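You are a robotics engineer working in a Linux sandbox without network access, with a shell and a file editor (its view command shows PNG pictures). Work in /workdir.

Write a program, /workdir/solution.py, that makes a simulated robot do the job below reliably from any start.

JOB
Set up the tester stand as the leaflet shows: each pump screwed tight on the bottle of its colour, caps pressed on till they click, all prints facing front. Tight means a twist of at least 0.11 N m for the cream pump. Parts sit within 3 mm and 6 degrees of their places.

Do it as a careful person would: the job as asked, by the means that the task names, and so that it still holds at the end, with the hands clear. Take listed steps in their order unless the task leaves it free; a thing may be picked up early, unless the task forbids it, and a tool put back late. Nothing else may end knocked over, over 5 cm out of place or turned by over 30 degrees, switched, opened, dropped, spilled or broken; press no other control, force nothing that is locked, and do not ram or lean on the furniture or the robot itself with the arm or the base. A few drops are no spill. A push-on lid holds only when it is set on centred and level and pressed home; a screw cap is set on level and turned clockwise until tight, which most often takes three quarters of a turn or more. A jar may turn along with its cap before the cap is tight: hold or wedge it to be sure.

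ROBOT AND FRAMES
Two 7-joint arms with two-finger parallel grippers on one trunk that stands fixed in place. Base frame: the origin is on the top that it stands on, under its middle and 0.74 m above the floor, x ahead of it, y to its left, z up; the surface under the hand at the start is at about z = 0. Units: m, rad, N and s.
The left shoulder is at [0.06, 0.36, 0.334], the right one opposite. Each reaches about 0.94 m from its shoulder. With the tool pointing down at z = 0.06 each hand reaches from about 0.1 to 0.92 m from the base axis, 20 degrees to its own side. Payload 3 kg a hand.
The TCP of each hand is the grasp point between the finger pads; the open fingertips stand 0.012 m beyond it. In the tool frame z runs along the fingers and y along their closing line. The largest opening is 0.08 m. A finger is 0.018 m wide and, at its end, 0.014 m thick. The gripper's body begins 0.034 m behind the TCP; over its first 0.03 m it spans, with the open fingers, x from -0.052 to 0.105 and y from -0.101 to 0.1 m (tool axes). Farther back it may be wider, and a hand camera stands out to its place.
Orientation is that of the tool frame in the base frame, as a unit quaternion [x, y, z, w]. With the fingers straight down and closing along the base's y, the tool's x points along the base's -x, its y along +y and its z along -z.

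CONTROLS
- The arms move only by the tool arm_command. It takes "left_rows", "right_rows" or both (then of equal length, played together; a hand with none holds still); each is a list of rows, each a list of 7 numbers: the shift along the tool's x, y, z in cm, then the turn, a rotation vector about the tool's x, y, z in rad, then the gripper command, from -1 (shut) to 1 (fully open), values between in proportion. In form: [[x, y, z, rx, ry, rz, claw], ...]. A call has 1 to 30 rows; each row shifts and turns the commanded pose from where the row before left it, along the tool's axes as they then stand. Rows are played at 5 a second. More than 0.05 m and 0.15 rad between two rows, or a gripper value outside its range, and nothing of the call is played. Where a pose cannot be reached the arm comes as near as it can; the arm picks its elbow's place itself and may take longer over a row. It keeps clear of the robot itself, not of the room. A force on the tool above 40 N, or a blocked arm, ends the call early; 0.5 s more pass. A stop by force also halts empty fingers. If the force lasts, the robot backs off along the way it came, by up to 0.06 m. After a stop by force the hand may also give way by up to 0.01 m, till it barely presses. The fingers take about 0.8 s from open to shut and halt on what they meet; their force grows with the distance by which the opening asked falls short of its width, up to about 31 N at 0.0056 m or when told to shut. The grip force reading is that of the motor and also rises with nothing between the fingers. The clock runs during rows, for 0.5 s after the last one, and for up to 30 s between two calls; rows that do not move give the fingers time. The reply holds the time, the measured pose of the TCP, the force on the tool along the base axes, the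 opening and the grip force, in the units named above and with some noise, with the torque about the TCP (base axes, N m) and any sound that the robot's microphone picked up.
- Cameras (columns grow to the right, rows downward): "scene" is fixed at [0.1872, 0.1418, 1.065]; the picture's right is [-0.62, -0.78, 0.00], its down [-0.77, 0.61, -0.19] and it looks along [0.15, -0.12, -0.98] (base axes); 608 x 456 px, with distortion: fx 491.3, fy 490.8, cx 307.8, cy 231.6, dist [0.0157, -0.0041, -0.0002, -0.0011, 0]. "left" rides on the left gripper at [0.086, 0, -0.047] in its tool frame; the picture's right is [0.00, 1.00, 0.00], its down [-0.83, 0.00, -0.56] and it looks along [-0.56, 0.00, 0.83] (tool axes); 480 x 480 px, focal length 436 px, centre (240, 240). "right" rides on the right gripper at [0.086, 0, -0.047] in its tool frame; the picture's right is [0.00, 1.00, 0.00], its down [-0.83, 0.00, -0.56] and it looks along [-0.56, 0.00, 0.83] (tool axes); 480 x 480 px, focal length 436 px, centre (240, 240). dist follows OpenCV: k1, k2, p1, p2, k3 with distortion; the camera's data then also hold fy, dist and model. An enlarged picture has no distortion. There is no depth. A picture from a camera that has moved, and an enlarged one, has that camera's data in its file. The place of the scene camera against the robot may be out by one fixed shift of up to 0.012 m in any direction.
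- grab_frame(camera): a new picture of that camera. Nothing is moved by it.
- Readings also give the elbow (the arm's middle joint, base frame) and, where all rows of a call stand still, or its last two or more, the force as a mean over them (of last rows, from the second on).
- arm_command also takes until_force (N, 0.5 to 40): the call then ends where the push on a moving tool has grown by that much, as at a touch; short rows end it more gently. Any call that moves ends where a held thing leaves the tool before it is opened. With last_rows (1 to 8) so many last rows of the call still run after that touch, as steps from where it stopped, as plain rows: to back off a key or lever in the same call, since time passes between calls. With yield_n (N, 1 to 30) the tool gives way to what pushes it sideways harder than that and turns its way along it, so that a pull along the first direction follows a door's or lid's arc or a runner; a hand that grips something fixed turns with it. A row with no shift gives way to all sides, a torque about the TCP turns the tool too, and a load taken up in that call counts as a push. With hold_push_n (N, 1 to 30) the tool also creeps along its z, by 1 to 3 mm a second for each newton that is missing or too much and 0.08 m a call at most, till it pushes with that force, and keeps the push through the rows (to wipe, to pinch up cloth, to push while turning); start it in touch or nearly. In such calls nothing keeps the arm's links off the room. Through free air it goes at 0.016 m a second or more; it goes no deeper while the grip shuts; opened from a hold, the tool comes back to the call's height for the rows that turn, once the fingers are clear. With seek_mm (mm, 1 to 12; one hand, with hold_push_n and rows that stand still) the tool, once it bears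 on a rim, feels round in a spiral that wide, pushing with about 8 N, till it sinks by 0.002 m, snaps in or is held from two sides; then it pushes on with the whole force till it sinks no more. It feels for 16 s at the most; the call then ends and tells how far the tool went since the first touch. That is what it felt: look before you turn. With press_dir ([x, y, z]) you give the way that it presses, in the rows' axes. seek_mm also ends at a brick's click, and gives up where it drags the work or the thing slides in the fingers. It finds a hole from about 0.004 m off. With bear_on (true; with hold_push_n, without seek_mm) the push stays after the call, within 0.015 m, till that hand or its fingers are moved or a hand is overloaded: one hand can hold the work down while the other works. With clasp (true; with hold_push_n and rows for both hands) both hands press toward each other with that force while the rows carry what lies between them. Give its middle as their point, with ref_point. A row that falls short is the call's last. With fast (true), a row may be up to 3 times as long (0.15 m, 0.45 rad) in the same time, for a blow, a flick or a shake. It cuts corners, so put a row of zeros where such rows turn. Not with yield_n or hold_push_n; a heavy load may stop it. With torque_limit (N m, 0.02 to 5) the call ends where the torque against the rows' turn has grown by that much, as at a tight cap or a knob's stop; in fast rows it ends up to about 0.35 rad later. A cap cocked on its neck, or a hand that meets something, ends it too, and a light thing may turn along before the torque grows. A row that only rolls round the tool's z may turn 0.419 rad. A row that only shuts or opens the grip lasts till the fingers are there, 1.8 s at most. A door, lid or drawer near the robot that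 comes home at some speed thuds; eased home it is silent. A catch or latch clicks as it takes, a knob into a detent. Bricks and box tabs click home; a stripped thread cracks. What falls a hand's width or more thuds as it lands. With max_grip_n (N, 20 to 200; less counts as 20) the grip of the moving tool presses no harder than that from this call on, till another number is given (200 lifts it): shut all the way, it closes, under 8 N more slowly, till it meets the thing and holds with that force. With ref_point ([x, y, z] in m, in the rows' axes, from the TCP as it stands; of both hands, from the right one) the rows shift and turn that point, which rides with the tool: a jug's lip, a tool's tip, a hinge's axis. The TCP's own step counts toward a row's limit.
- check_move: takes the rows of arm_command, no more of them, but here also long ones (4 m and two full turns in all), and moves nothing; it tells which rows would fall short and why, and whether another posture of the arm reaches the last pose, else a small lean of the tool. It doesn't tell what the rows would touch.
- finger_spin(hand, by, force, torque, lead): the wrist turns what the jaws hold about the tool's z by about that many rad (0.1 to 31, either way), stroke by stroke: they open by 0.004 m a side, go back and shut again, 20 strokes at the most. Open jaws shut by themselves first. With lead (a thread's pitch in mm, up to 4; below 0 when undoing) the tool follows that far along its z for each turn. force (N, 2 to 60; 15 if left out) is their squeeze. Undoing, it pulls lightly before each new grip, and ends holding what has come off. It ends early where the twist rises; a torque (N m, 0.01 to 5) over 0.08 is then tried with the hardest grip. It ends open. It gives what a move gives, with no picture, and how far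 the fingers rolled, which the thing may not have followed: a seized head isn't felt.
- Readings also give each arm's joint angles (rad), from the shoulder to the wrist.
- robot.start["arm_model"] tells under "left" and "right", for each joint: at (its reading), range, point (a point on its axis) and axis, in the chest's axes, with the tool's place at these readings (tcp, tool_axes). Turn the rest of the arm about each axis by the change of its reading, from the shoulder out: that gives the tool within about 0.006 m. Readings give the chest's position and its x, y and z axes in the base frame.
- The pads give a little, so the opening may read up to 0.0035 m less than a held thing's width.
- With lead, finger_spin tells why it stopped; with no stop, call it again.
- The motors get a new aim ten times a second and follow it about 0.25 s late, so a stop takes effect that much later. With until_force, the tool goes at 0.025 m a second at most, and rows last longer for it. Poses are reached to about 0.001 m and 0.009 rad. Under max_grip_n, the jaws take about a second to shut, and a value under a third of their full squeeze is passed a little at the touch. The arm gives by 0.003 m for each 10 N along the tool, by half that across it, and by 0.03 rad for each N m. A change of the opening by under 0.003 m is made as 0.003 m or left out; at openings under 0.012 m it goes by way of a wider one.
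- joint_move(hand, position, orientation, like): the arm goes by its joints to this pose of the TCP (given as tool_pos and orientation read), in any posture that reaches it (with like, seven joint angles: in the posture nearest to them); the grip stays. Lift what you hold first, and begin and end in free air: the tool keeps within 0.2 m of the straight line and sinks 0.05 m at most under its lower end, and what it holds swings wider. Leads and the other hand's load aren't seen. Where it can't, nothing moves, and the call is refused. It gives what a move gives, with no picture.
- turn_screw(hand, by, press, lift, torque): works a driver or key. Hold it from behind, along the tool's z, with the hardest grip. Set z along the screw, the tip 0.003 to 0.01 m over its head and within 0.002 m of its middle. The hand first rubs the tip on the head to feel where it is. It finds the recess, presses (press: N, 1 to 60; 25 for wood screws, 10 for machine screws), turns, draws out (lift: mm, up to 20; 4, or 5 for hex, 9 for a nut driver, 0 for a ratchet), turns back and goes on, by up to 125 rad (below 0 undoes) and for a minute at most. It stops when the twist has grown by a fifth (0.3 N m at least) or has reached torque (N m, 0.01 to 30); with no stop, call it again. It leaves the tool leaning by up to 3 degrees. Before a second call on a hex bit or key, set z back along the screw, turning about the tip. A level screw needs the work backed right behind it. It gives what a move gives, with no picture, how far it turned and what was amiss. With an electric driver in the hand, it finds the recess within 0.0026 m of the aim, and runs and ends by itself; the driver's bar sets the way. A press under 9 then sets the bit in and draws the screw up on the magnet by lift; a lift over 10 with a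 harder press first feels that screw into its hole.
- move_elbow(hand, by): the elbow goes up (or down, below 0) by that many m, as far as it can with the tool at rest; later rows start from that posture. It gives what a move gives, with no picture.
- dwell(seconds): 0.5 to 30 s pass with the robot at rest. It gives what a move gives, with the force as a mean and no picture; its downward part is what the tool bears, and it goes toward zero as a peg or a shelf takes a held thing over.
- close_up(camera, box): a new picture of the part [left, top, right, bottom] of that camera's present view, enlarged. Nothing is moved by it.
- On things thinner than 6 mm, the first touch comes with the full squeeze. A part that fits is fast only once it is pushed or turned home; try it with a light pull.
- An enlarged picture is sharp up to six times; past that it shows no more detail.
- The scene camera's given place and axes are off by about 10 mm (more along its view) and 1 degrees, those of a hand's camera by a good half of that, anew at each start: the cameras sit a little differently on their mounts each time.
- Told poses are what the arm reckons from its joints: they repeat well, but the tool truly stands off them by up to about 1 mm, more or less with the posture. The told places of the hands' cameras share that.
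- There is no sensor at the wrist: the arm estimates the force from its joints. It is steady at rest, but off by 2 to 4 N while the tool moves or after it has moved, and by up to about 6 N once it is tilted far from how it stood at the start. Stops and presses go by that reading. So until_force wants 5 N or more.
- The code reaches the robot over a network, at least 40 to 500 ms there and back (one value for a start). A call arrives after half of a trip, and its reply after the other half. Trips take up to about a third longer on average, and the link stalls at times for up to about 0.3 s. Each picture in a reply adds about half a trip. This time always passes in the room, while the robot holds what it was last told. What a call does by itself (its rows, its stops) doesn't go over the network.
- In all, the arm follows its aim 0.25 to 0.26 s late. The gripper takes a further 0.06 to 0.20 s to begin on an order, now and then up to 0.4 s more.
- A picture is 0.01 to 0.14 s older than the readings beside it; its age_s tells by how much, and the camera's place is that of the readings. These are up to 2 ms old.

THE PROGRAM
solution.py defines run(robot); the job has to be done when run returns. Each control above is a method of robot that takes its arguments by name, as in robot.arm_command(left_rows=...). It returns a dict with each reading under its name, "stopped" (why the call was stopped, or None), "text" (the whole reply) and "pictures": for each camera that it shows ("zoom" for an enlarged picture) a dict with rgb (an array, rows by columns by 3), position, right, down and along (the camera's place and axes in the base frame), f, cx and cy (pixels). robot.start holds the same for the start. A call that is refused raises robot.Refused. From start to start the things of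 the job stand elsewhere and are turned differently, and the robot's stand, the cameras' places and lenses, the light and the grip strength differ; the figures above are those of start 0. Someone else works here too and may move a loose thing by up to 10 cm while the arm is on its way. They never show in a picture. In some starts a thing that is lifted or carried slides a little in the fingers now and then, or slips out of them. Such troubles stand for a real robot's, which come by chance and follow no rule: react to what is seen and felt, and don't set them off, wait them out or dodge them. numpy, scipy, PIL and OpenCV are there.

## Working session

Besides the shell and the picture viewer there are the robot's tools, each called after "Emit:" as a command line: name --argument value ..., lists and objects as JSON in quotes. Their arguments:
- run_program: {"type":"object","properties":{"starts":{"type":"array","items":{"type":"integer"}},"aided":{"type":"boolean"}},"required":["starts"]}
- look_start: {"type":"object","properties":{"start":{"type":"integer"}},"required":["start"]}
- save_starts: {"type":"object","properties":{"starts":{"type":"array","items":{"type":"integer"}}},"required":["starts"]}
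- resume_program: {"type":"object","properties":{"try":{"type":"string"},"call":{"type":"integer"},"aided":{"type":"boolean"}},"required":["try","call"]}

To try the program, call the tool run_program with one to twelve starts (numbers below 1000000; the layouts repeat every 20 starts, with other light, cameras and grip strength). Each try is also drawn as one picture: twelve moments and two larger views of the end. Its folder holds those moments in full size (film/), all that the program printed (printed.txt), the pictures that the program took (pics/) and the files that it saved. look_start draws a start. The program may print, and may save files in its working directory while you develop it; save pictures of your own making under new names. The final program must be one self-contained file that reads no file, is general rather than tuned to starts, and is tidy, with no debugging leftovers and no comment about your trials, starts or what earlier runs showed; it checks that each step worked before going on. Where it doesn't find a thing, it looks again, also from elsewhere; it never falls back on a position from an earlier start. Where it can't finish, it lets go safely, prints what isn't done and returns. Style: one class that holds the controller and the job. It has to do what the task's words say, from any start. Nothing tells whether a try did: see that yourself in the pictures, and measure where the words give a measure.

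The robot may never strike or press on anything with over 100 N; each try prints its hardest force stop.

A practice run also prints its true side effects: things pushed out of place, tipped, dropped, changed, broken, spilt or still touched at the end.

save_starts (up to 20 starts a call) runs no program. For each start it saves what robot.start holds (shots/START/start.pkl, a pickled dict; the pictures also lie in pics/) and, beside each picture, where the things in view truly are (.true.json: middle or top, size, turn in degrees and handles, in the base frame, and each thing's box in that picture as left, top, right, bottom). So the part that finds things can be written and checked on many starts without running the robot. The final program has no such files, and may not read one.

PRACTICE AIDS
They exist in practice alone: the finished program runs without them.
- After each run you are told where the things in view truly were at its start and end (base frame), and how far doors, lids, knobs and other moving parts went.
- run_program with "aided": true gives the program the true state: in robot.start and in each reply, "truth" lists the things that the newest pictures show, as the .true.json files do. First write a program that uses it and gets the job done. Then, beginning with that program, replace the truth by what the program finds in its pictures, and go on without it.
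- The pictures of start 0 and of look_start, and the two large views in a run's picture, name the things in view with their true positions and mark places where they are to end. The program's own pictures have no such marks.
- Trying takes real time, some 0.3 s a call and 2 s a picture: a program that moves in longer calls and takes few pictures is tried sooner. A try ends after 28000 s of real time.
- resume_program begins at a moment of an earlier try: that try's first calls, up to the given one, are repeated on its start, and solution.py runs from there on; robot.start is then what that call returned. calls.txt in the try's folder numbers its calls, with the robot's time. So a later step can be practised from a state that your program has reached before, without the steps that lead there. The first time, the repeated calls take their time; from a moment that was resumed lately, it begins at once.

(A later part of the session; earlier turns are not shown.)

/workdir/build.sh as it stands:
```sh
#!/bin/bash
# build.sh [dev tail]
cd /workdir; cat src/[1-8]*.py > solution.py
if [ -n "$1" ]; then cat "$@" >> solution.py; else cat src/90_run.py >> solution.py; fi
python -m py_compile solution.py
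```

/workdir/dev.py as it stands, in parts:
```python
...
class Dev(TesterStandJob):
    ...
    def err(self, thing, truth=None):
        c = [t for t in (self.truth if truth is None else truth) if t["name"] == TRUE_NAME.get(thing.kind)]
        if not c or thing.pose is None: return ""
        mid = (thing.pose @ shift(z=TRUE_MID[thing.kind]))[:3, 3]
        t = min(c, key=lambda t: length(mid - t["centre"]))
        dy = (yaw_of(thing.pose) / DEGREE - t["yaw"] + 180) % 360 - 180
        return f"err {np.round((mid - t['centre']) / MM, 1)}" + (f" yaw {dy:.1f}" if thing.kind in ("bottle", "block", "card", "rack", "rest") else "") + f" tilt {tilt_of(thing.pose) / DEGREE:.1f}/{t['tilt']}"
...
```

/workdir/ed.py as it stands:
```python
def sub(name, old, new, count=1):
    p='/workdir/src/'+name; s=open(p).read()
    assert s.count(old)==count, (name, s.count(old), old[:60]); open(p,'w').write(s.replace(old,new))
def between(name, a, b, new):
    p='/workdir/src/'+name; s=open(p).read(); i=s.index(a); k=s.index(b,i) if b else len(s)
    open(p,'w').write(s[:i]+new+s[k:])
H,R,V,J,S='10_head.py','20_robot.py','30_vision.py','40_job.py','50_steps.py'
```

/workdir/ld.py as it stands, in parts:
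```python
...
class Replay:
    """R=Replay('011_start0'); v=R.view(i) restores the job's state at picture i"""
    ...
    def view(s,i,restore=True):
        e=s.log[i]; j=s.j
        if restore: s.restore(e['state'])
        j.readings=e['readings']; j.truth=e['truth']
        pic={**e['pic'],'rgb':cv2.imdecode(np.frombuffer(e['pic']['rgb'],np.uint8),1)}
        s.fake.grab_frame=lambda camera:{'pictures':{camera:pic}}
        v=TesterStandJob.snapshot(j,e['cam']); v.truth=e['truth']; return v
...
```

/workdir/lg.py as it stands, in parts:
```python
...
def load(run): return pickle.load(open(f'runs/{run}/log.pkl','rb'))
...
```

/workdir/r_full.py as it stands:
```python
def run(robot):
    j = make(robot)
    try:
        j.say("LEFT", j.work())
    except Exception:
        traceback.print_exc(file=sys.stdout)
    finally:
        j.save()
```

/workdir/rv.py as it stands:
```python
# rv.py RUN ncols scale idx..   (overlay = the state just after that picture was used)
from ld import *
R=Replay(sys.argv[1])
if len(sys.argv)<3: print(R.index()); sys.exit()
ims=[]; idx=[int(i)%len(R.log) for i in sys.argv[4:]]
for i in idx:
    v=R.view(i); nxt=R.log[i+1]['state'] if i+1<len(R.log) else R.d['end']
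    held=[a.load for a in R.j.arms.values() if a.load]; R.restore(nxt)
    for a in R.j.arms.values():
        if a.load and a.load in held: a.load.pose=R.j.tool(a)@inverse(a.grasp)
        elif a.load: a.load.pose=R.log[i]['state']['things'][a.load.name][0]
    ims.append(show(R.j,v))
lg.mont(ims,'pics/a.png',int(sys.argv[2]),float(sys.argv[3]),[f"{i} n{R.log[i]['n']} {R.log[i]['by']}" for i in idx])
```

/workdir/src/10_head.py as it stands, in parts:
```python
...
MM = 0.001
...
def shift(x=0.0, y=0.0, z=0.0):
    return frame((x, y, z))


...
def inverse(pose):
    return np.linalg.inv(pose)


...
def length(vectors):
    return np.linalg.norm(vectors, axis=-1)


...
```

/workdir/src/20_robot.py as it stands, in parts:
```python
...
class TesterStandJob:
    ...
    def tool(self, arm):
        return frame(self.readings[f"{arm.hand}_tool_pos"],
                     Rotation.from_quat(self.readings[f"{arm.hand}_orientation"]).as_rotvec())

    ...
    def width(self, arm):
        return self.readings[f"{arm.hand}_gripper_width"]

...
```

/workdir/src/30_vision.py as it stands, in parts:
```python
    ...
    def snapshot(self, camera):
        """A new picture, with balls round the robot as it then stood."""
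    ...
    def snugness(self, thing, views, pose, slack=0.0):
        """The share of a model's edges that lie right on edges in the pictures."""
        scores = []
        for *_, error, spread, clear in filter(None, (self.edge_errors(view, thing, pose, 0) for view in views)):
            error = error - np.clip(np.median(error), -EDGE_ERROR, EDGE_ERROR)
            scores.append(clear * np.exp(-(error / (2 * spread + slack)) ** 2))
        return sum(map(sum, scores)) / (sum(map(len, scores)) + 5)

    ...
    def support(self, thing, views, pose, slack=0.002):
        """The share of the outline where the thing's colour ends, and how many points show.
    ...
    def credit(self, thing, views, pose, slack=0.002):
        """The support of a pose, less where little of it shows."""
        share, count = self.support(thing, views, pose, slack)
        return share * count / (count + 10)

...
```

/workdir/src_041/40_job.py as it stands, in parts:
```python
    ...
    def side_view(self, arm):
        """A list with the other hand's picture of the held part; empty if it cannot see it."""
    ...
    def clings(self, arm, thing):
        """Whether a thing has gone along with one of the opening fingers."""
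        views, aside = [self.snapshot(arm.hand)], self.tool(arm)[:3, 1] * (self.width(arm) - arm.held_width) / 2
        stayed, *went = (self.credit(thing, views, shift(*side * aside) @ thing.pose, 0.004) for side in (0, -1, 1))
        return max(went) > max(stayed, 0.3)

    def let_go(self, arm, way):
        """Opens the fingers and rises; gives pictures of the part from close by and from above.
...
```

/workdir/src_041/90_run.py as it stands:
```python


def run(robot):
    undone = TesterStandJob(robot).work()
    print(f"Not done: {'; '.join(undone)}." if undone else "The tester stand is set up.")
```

```bash
cd /workdir && grep -n "CLINGS" runs/*/notes.txt | cut -c1-150; cat > t99.py <<'E'
from ld import *
import os
for run in sorted(os.listdir('runs')):
    if run<'035' or not os.path.exists(f'runs/{run}/log.pkl'): continue
    R=Replay(run) if pickle.load(open(f'runs/{run}/log.pkl','rb'))['log'] else None
    if not R: continue
    j=R.j
    for i,e in enumerate(R.log):
        if e['by'].startswith('clings'):
            v=R.view(i); arm=j.arms[e['cam']]
            cap=min((t for t in j.things.values() if t.kind=='cap' and t.pose is not None),key=lambda t:length((t.pose-j.tool(arm))[:3,3]))
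            aside=j.tool(arm)[:3,1]*(j.width(arm)-.0265)/2
            print(run,i,np.round([j.credit(cap,[v],shift(*s*aside)@cap.pose,.004) for s in (0,-1,1)],2),np.round([j.snugness(cap,[v],shift(*s*aside)@cap.pose,.001) for s in (0,-1,1)],2),[j.support(cap,[v],shift(*s*aside)@cap.pose,.004)[1] for s in (0,-1,1)],j.err(cap),j.width(arm))
E
OMP_NUM_THREADS=1 timeout 560 python t99.py
```

```text
runs/039_start2125/notes.txt:41:[385 889s p76]    CLINGS cap 1 err [0.7 0.1 0.2] tilt 0.1/0
runs/039_start2125/notes.txt:42:[389 894s p77]    CLINGS cap 1 err [0.7 0.1 0.2] tilt 0.1/0
runs/039_start2125/notes.txt:43:[393 898s p78]    CLINGS cap 1 err [0.7 0.1 0.2] tilt 0.1/0
runs/039_start2125/notes.txt:44:[397 902s p79]    CLINGS cap 1 err [0.7 0.1 0.2] tilt 0.1/0
039_start2120 97 [ 0.16 -0.01  0.02] [0.85 0.49 0.33] [30, 29, 30] err [-2.  -0.6  0.3] tilt 0.4/0 0.0613
039_start2120 104 [ 0.16 -0.   -0.01] [0.91 0.53 0.56] [28, 27, 28] err [-1.  -0.4 -0.3] tilt 0.1/0 0.0608
039_start2120 111 [0.13 0.02 0.02] [0.92 0.38 0.55] [28, 29, 29] err [-1.1  0.5  0.3] tilt 0.1/0 0.0611
039_start2121 71 [ 0.52 -0.03 -0.04] [0.94 0.31 0.33] [51, 52, 52] err [ 0.3 -0.1  0.3] tilt 0.1/0 0.061
039_start2121 78 [ 0.43 -0.   -0.02] [0.68 0.34 0.41] [43, 44, 43] err [-0.7  1.8  0.7] tilt 0.2/0 0.0608
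039_start2121 85 [ 0.53 -0.06  0.  ] [0.69 0.3  0.2 ] [52, 53, 52] err [0.4 0.3 0.8] tilt 0.4/0 0.0605
039_start2122 75 [ 0.56 -0.02 -0.01] [0.9  0.38 0.39] [58, 58, 59] err [-0.4 -0.9  0.2] tilt 0.3/0 0.0612
039_start2122 82 [ 0.54 -0.01 -0.03] [0.76 0.44 0.5 ] [56, 55, 55] err [0.9 0.3 0.4] tilt 0.0/0 0.0608
039_start2122 89 [0.1  0.01 0.  ] [0.63 0.43 0.5 ] [20, 21, 20] err [ 0.3 -2.2  0.5] tilt 0.5/0 0.0608
039_start2123 98 [0.21 0.17 0.05] [0.92 0.54 0.63] [29, 29, 28] err [-0.7  0.7  0.1] tilt 0.6/0 0.061
039_start2123 105 [0.23 0.07 0.2 ] [0.88 0.55 0.45] [31, 31, 30] err [-0.7 -0.1  0.8] tilt 0.4/0 0.0614
039_start2123 112 [ 0.35  0.01 -0.01] [0.92 0.52 0.4 ] [31, 31, 32] err [-0.5  0.2  0.1] tilt 0.2/0 0.0611
039_start2124 76 [ 0.05 -0.03 -0.05] [0.92 0.43 0.48] [22, 23, 22] err [-0.3 -0.1  0.7] tilt 0.2/0 0.0609
039_start2124 83 [ 0.   -0.03 -0.05] [0.92 0.36 0.62] [19, 19, 20] err [-0.6 -0.   0.6] tilt 0.1/0 0.0607
039_start2124 90 [-0.06  0.    0.18] [0.24 0.26 0.48] [24, 24, 24] err [12.5 -1.1 -4.5] tilt 0.4/17 0.0598
039_start2125 75 [-0.05  0.41 -0.01] [0.81 0.42 0.43] [23, 23, 24] err [0.7 0.1 0.2] tilt 0.1/0 0.0608
039_start2125 76 [ 0.01  0.41 -0.  ] [0.9  0.45 0.43] [23, 23, 24] err [0.7 0.1 0.2] tilt 0.1/0 0.0608
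039_start2125 77 [-0.03  0.39 -0.  ] [0.9  0.42 0.44] [23, 23, 24] err [0.7 0.1 0.2] tilt 0.1/0 0.0608
039_start2125 78 [-0.03  0.4  -0.01] [0.9  0.44 0.44] [23, 23, 24] err [0.7 0.1 0.2] tilt 0.1/0 0.0608
039_start2125 85 [-0. -0.  0.] [0.67 0.42 0.4 ] [25, 24, 26] err [ 1.1 -2.4  0.4] tilt 0.5/0 0.0611
039_start2125 92 [0.06 0.04 0.15] [0.83 0.37 0.39] [22, 22, 22] err [ 0.1 -0.8  0.4] tilt 0.4/0 0.0608
039_start2126 71 [ 0.47 -0.01  0.12] [0.77 0.4  0.43] [43, 44, 42] err [ 0.7 -0.5  0.6] tilt 0.4/0 0.0608
039_start2126 78 [0.74 0.24 0.03] [0.77 0.33 0.47] [41, 41, 40] err [ 0.8 -0.1  0.4] tilt 0.0/0 0.0605
039_start2126 85 [0.78 0.14 0.11] [0.83 0.35 0.39] [43, 44, 42] err [-0.3 -0.6  0.7] tilt 0.1/0 0.0605
039_start2127 78 [ 0.05 -0.02 -0.05] [0.91 0.43 0.39] [18, 19, 16] err [ 0.1 -0.6  0.4] tilt 0.4/0 0.0608
039_start2127 85 [ 0.08  0.01 -0.07] [0.89 0.42 0.62] [16, 17, 14] err [-0.2 -0.3  0.6] tilt 0.2/0 0.0605
039_start2127 92 [ 0.05 -0.01 -0.12] [0.92 0.42 0.43] [15, 17, 14] err [-0.  -0.2  0.2] tilt 0.1/0 0.0605
039_start2128 72 [ 0.4  -0.02 -0.01] [0.9  0.38 0.43] [40, 40, 41] err [-0.2  0.1  0.2] tilt 0.1/0 0.0611
039_start2128 79 [ 0.36 -0.03 -0.01] [0.89 0.46 0.47] [37, 37, 37] err [0.  0.1 0.3] tilt 0.4/0 0.0608
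039_start2128 86 [ 0.34 -0.01 -0.02] [0.9  0.45 0.37] [38, 38, 39] err [ 0.4 -0.1  0.2] tilt 0.2/0 0.0611
039_start2129 104 [0. 0. 0.] [0.9  0.44 0.39] [0, 0, 0] err [-0.2  0.1  0.2] tilt 0.2/0 0.0607
039_start2129 111 [ 0.44 -0.02  0.03] [0.89 0.46 0.46] [41, 41, 42] err [-0.6  0.7  0.3] tilt 0.1/0 0.061
039_start2129 118 [ 0.39  0.03 -0.02] [0.93 0.61 0.41] [42, 41, 42] err [0.  0.4 0.5] tilt 0.1/0 0.061
039_start2130 84 [ 0.36 -0.01 -0.03] [0.93 0.49 0.38] [33, 33, 34] err [ 0.  -0.7  0.8] tilt 0.5/0 0.0608
039_start2130 91 [0.29 0.02 0.04] [0.61 0.51 0.38] [35, 34, 34] err [ 1.1 -0.4  0.6] tilt 0.5/0 0.0605
039_start2130 98 [0.43 0.   0.09] [0.68 0.43 0.52] [32, 31, 32] err [ 0.5 -0.6  0.4] tilt 0.3/0 0.0612
039_start2131 80 [ 0.15  0.03 -0.03] [0.89 0.47 0.46] [28, 29, 28] err [0.9 0.1 0.4] tilt 0.0/0 0.0609
039_start2131 87 [ 0.23 -0.01 -0.05] [0.83 0.55 0.6 ] [26, 26, 26] err [-1.1 -0.3  0.8] tilt 0.4/0 0.0605
039_start2131 98 [ 0.18 -0.02 -0.03] [0.87 0.46 0.67] [28, 29, 28] err [ 0.3 -0.2  0.7] tilt 0.3/0 0.0612
```

```bash
cd /workdir && grep -A8 "load 89 " runs/039_start2124/notes.txt | cut -c1-170; ls runs | grep "^03[5-8]"; cat r_cling.py; python rv.py 039_start2124 3 1 89 90 91 92 && python - <<'E'
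import cv2
a=cv2.imread('pics/a.png'); print(a.shape)
E
```

```text
[471 1046s p90]    load 89 cap 3  [ 0.2  0.  -0. ] [-0.  0.  0.] err [ 0.1 -0.7 -0.1] tilt 0.1/0 base [0.1 0.3]
[484 1064s p93] done a cap on the orange pump right err [ 0.  -0.1  0.3] tilt 0.0/0 
[496 1082s p93] heard snap
[497 1086s p93] done the orange pump's cap pressed home right err [ 0.  -0.1 -1.5] tilt 0.0/0 
[497 1086s p93]    take block right up [0. 0. 1.] grasp [-42.   0.  26.] [-0.  0. -1.] cost 0.6 top 0.135 votes [  1.9  -0.1 -11.9 -10.1]
[511 1132s p96]    load 95 block  [ 0. -0.  0.] [ 0.  0. -0.] err [ 0.3 -0.1  0.4] yaw 0.4 tilt 19.9/20 base [0.3 0.3]
[513 1135s p97]    load 96 block  [-0.  -0.3  0.1] [-0.  0. -0.] err [-0.3 -0.1  0.4] yaw -0.1 tilt 20.0/20 base [-0.3  0.8]
[523 1148s p99] done the price block in its slot right err [ 0.6  0.4 -0. ] yaw 0.2 tilt 0.0/0 
[530 1163s p100]    take card left up [-0. -0.  1.] grasp [ 30.   0. 170.] [ 0.  0. -1.] cost 0.7 top 0.127 votes [ 0.  -1.2]
035_start2114
036_start2114
037_start2114
038_start2107
def run(robot):
    j = revive(robot); arm = j.arms["left"]; rng = np.random.default_rng(1)
    home = j.tool(arm); spot = np.array([0.28, -0.25]); Z = np.zeros(6)
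    def cap():
        j.snapshot("left"); j.log.clear(); j.calls.clear()
        t = min((t for t in j.truth if t["name"] == "dust cap"), key=lambda t: length(np.array(t["centre"]) - j.tool(arm)[:3, 3]), default=None)
        return t and (np.array(t["centre"]), t["tilt"], t["yaw"])
    def dz(v, n): return [np.array([0, 0, v, 0, 0, 0])] * n
    stats = {}
    try:
        j.set_fingers(arm, 0.0); j.rise(arm, 0.04); home[:2, 3] = spot; j.glide(arm, shift(z=0.04) @ home); j.glide(arm, home, 0.005)
        j.set_fingers(arm, 0.061); c = cap(); print(c)
        for k in range(240):
            mode = ("full", "high", "deep")[k % 3]
            want = 255 + rng.choice((-1, 1)) * rng.uniform(2, 7)
            turn = ((c[2] - want - yaw_of(home) / DEGREE + 15) % 30 - 15) * DEGREE
            pose = spin(z=turn) @ home; pose[:2, 3] = c[0][:2]
            pose[2, 3] = {"high": 0.026, "deep": 0.0145}.get(mode, 0.02)
            pose = pose @ shift(*rng.normal(0, 0.0007, 2))
            j.glide(arm, pose); j.set_fingers(arm, 0.0); w0 = j.width(arm)
            back = np.append(np.append(spot - c[0][:2], 0) @ pose[:3, :3], [0, 0, 0]) / 4
            j.play(arm, dz(-0.01, 1) + [back] * 4 + [Z] * 2 + dz(0.005, 2) + [Z])
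            w, at = j.width(arm), j.tool(arm); marks = ""
            for again in range(6):
                j.set_fingers(arm, 0.045)
                c = cap(); d = (c[0] - at[:3, 3]) @ at[:3, :3]
                rel = (c[2] - yaw_of(at) / DEGREE) % 30
                print(k, again, mode, f"want {want:.0f} w {w0 / MM:.1f} {w / MM:.1f} d {(d / MM).round(1)} tilt {c[1]} rel {rel:.0f}", file=open("trials.txt", "a"))
                if abs(d[1]) < 0.004: break
                j.set_fingers(arm, 0.0)
            stats.setdefault(mode, []).append(str(again))
            if c[1] > 20 or length(d[:2]) > 0.03: break
    except Exception:
        traceback.print_exc(file=sys.stdout)
    for m, s in stats.items(): print(m, "".join(s))
(960, 1440, 3)
```

View /workdir/pics/a.png

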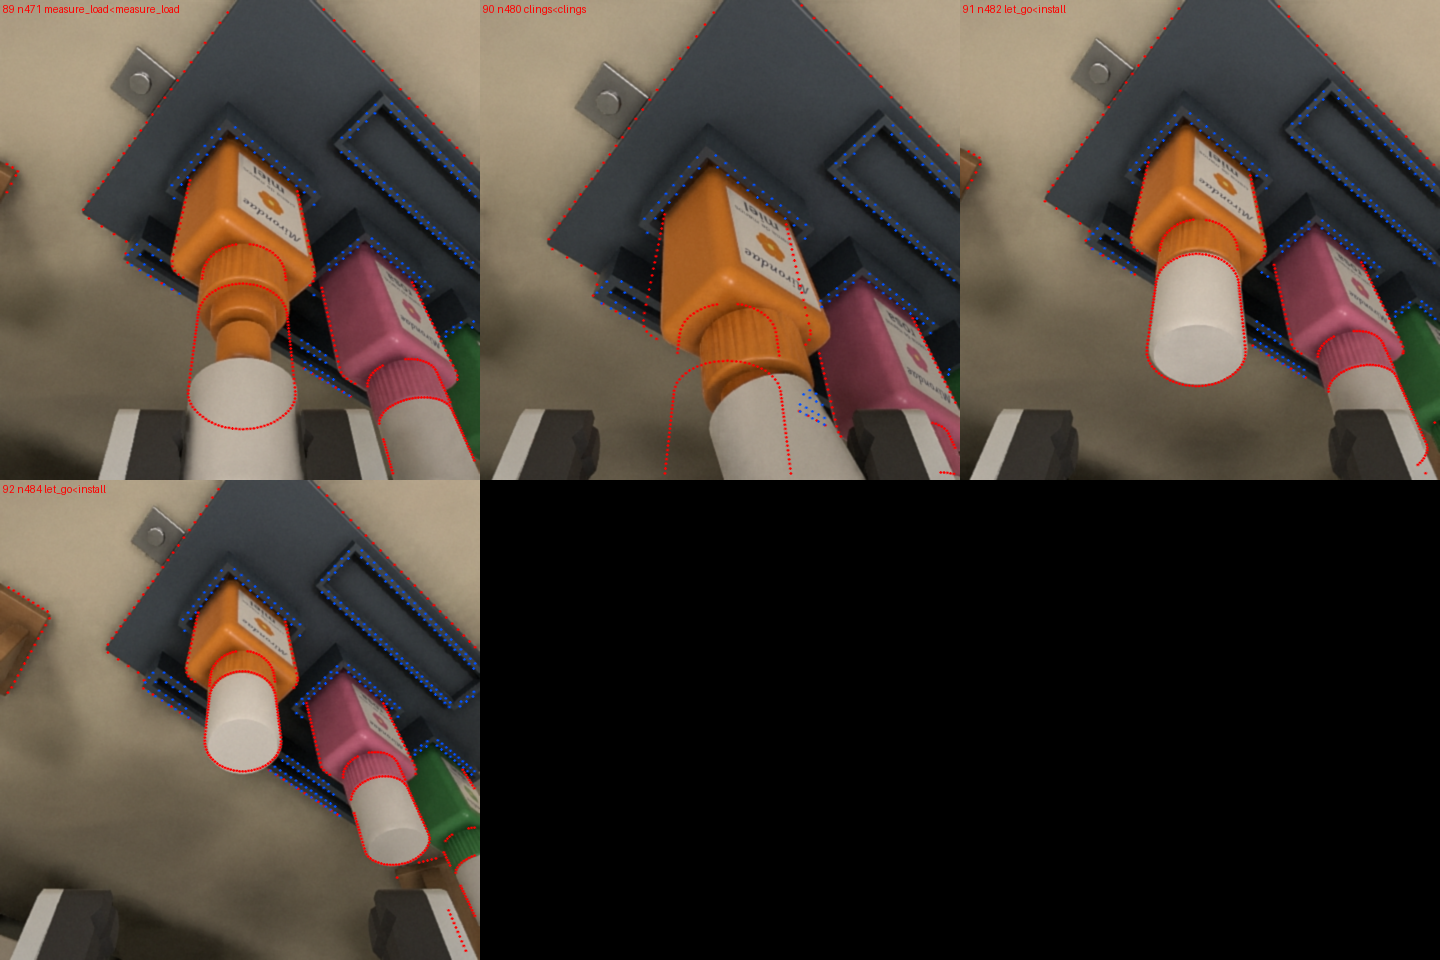

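```bash
cd /workdir && python - <<'E'
from ed import *
between(J,'''    def clings(self''','''    def let_go(''','''    def clings(self, arm, thing):
        """Whether a thing has gone along with one of the opening fingers."""
        return self.snugness(thing, [self.snapshot(arm.hand)], thing.pose, MM) < 0.5

''')
E
grep -v "   load\|done a\|done the" runs/039_start2129/notes.txt | cut -c1-200 | head -50; grep -B6 -A6 "does not go" runs/039_start2130/notes.txt | cut -c1-200
```

```text
[47 86s p19]    take block right up [-0. -0.  1.] grasp [-5.  0. 18.] [ 0.71 -0.   -0.71] cost 5.9 top 0.141 votes [  0.   -2.1 -10.  -12.1]
[59 142s p21]    set_down block [ 0.624  -0.5076 -0.    ] [-0.  0.  1.]
[76 173s p25]    locate block ('up [ 0. -0.  1.] merit 0.88', 'err [-0.4 -0.1  0. ] yaw 0.5 tilt 0.0/0')
[83 193s p28]    take green bottle right up [0. 0. 1.] grasp [ 0.  0. 72.] [ 0.  0. -1.] cost 2.3 top 0.135 votes [1.3 0. ]
[102 232s p30] REFUSED joint_move it found no way there; nothing moved
[103 236s p30] REFUSED joint_move it found no way there; nothing moved
[105 238s p30] STOP joint_move stopped (right hand): the held thing left the tool; the commanded pose is now the measured one
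[105 238s p30] heard thud
[105 240s p30] SETBACK the green bottle slipped out of the fingers
[109 249s p32]    locate green bottle ('up [-0.  1. -0.] merit 0.87', 'err [-0.3 -0.   0. ] yaw 0.5 tilt 90.0/90')
[109 249s p32]    take green bottle left up [-0.  1. -0.] grasp [ 0.  2. 13.] [ 0.   -0.87  0.5 ] cost 9.8 top 0.135 votes [ 0.  -1.6]
[124 292s p34]    set_down green bottle [-0.2961  0.123   0.016 ] [-0.  1. -0.]
[124 292s p34] SETBACK the left arm finds no clear way
[124 292s p34] SETBACK the green bottle cannot be set in as it lies in the fingers
[124 292s p34]    set_down green bottle [ 0.1479 -0.0527  0.016 ] [-0.  1. -0.]
[140 333s p38]    locate green bottle ('up [-0.  1. -0.] merit 0.90', 'err [-0.9 -0.5  0. ] yaw 0.5 tilt 90.0/90')
[140 333s p38]    take green bottle left up [-0.  1. -0.] grasp [ 0.  2. 14.] [ 0. -1.  0.] cost 8.1 top 0.135 votes [ 0. -2.]
[153 367s p40]    set_down green bottle [-0.3098  0.0895  0.016 ] [-0.  1. -0.]
[173 417s p44]    locate green bottle ('up [-0.  1. -0.] merit 0.93', 'err [ 0.  -0.2 -0. ] yaw 0.3 tilt 90.0/90')
[173 417s p44]    take green bottle left up [-0.  1. -0.] grasp [ 0.  4. 70.] [ 0.   -0.91 -0.42] cost 5.0 top 0.135 votes [ 0. -2.]
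[183 448s p46]    set_down green bottle [-0.2625  0.0897 -0.    ] [-0.  0.  1.]
[201 507s p50]    locate green bottle ('up [-0. -0.  1.] merit 0.91', 'err [-0.7 -0.3 -0.5] yaw -179.8 tilt 0.0/0')
[203 516s p51]    take green bottle left up [0. 0. 1.] grasp [ 0.  0. 72.] [ 0.  0. -1.] cost 2.1 top 0.135 votes [ 0. -1.]
[205 527s p51] REFUSED joint_move it found no way there; nothing moved
[245 630s p58]    take pink bottle left up [ 0. -0.  1.] grasp [ 0.  0. 75.] [ 0.    0.5  -0.87] cost 3.4 top 0.135 votes [ 1.  -0.3]
[290 736s p67]    take orange bottle left up [ 0. -0.  1.] grasp [ 0.  0. 72.] [ 0.  0. -1.] cost 1.9 top 0.135 votes [1.6 0. ]
[317 793s p73]    take green pump right up [ 0. -0.  1.] grasp [ 0.  0. 14.] [ 0.  0. -1.] cost 0.5 top 0.121 votes [0.]
[378 949s p80] STOP finger_spin the twist at the wrist rose to the torque asked for
[385 973s p82]    take pink pump right up [-0.  0.  1.] grasp [ 0.  0. 14.] [ 0.  0. -1.] cost 0.3 top 0.121 votes [0.]
[445 1124s p89] STOP finger_spin the twist at the wrist rose to the torque asked for
[452 1148s p91]    take orange pump right up [-0.  0.  1.] grasp [ 0.  0. 14.] [ 0.  0. -1.] cost 0.3 top 0.121 votes [0.]
[516 1302s p98] STOP finger_spin the twist at the wrist rose to the torque asked for
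[523 1326s p100]    take cap 1 left up [0. 0. 1.] grasp [ 0.  0. 20.] [ 0.  0. -1.] cost 1.8 top 0.135 votes [  0. -17.]
[565 1407s p107] heard snap
[566 1411s p107]    take cap 2 right up [ 0. -0.  1.] grasp [ 0.  0. 20.] [ 0.  0. -1.] cost 2.0 top 0.135 votes [  0.  -15.1]
[610 1496s p114] heard snap
[611 1500s p114]    take cap 3 right up [0. 0. 1.] grasp [ 0.  0. 20.] [ 0.  0. -1.] cost 1.4 top 0.135 votes [  0.  -12.4]
[653 1577s p121] heard snap
[654 1581s p121]    take block right up [ 0. -0.  1.] grasp [-42.   0.  26.] [-0.  0. -1.] cost 0.5 top 0.135 votes [ 0.9 -1.  -0.9 -1. ]
[665 1624s p123] REFUSED joint_move it found no way there; nothing moved
[688 1663s p129]    take card right up [ 0. -0.  1.] grasp [  0.   0. 170.] [-0.  0. -1.] cost 1.4 top 0.055 votes [1.6 0. ]
[720 1740s p138] LEFT []
[720 1740s p138] real 2043s cpu 291s pictures 138
[175 376s p47]    load 46 orange bottle  [-0.8 -0.2 -0.2] [ 0. -0.  0.] err [ 0.7 -0.1  0.4] yaw 0.2 tilt 0.3/1 base [0.2 0.6]
[186 391s p49] done the orange bottle in its socket left err [ 0.5 -1.6 -0.5] yaw 0.2 tilt 0.0/0 
[186 391s p49]    take green pump left up [ 0. -0.  1.] grasp [-4.  0. 17.] [ 0.42  0.   -0.91] cost 7.4 top 0.121 votes [0.]
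[203 432s p52]    load 51 green pump SLID [-3.7  0.2  2.3] [0.  2.2 0. ] err [ 3.2 -1.3  0.5] tilt 2.2/0 base [0.8 0.2]
[207 438s p53]    load 52 green pump  [ 1.  -0.2 -0.4] [ 0. -0. -0.] err [2.2 1.  0.7] tilt 0.1/2 base [0.3 0.6]
[209 442s p54]    load 53 green pump  [ 0.5  0.2 -0.2] [ 0.  0. -0.] err [2.  1.9 0.5] tilt 0.2/2 base [0.6 0.8]
[237 476s p54] SETBACK the green pump does not go into its seat
[244 489s p56]    load 55 green pump SLID [ 4.   0.4 -2. ] [-0.1 -2.7  0.1] err [-0.5  0.3  0.5] tilt 3.0/3 base [-0.1  0.2]
[246 493s p57]    load 56 green pump  [-1.  -0.4  0.5] [ 0.  0. -0.] err [0.8 0.1 0.5] tilt 0.3/0 base [0.4 0.3]
[258 510s p59] done the green pump on its bottle right err [-1.  -0.6 -0. ] tilt 0.0/0 
[296 605s p60] STOP finger_spin the twist at the wrist rose to the torque asked for
[303 627s p62] done the green pump screwed tight right err [-0.  -0.6 -0. ] tilt 0.0/0 
[303 627s p62]    take pink pump right up [ 0. -0.  1.] grasp [ 0.  0. 14.] [ 0.  0. -1.] cost 0.4 top 0.121 votes [0.]
```

```bash
cd /workdir && python rv.py 039_start2130 3 1 49 50 51 52 54 55; python - <<'E'
from ld import *
R=Replay('039_start2130'); print([ (i,R.log[i]['cam'],R.log[i]['by']) for i in range(49,57)])
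E
```

```text
[(49, 'left', 'take<take'), (50, 'left', 'take<take'), (51, 'left', 'measure_load<measure_load'), (52, 'left', 'measure_load<measure_load'), (53, 'left', 'measure_load<measure_load'), (54, 'left', 'measure_load<measure_load'), (55, 'right', 'look_at<side_view'), (56, 'left', 'measure_load<measure_load')]
```

View /workdir/pics/a.png

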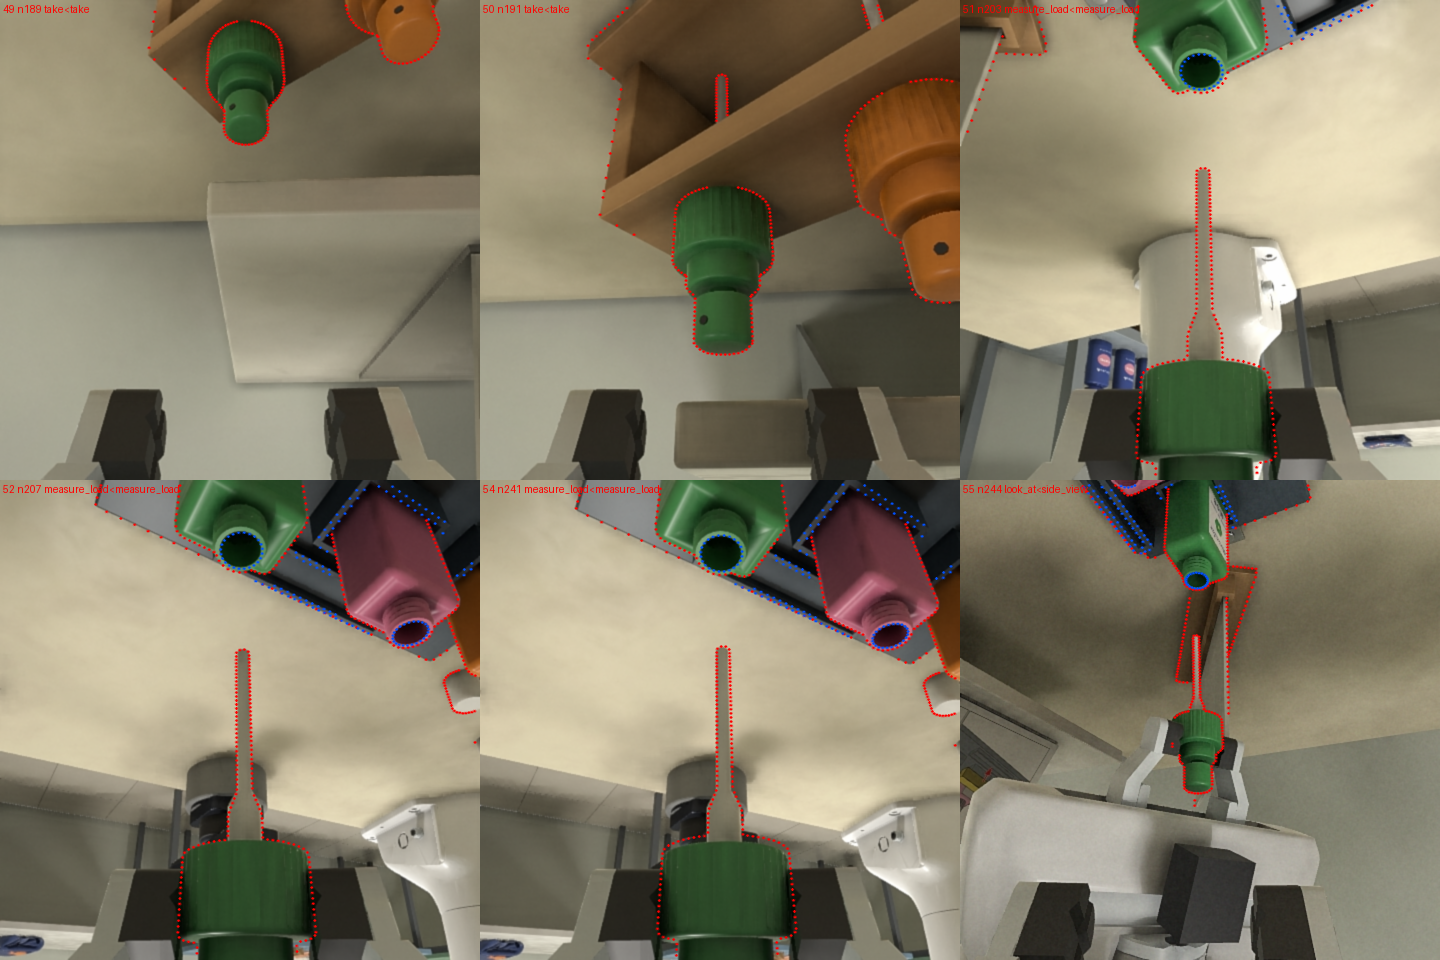

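```bash
cd /workdir && python - <<'E'
from ed import *
between(J,'''        slide = (pose - firm)[:3, 3] @ tool[:3, :3]
''','''                view.error = inverse''','''        slide = length((pose - firm)[:3, 3] @ tool[:3, :3] * [1, 0.5, 1])
        snug = thing.kind != "card" and self.snugness(thing, views, pose, 0.0005) > 0.5
        side_views = [] if snug and slide < 0.0016 else self.side_view(arm)
        if snug and slide < 0.003 and not side_views:
            arm.grasp = inverse(pose) @ tool
        else:
            for view in side_views:
''')
E
./build.sh dev.py r_full.py
```

```text
(no output)
```

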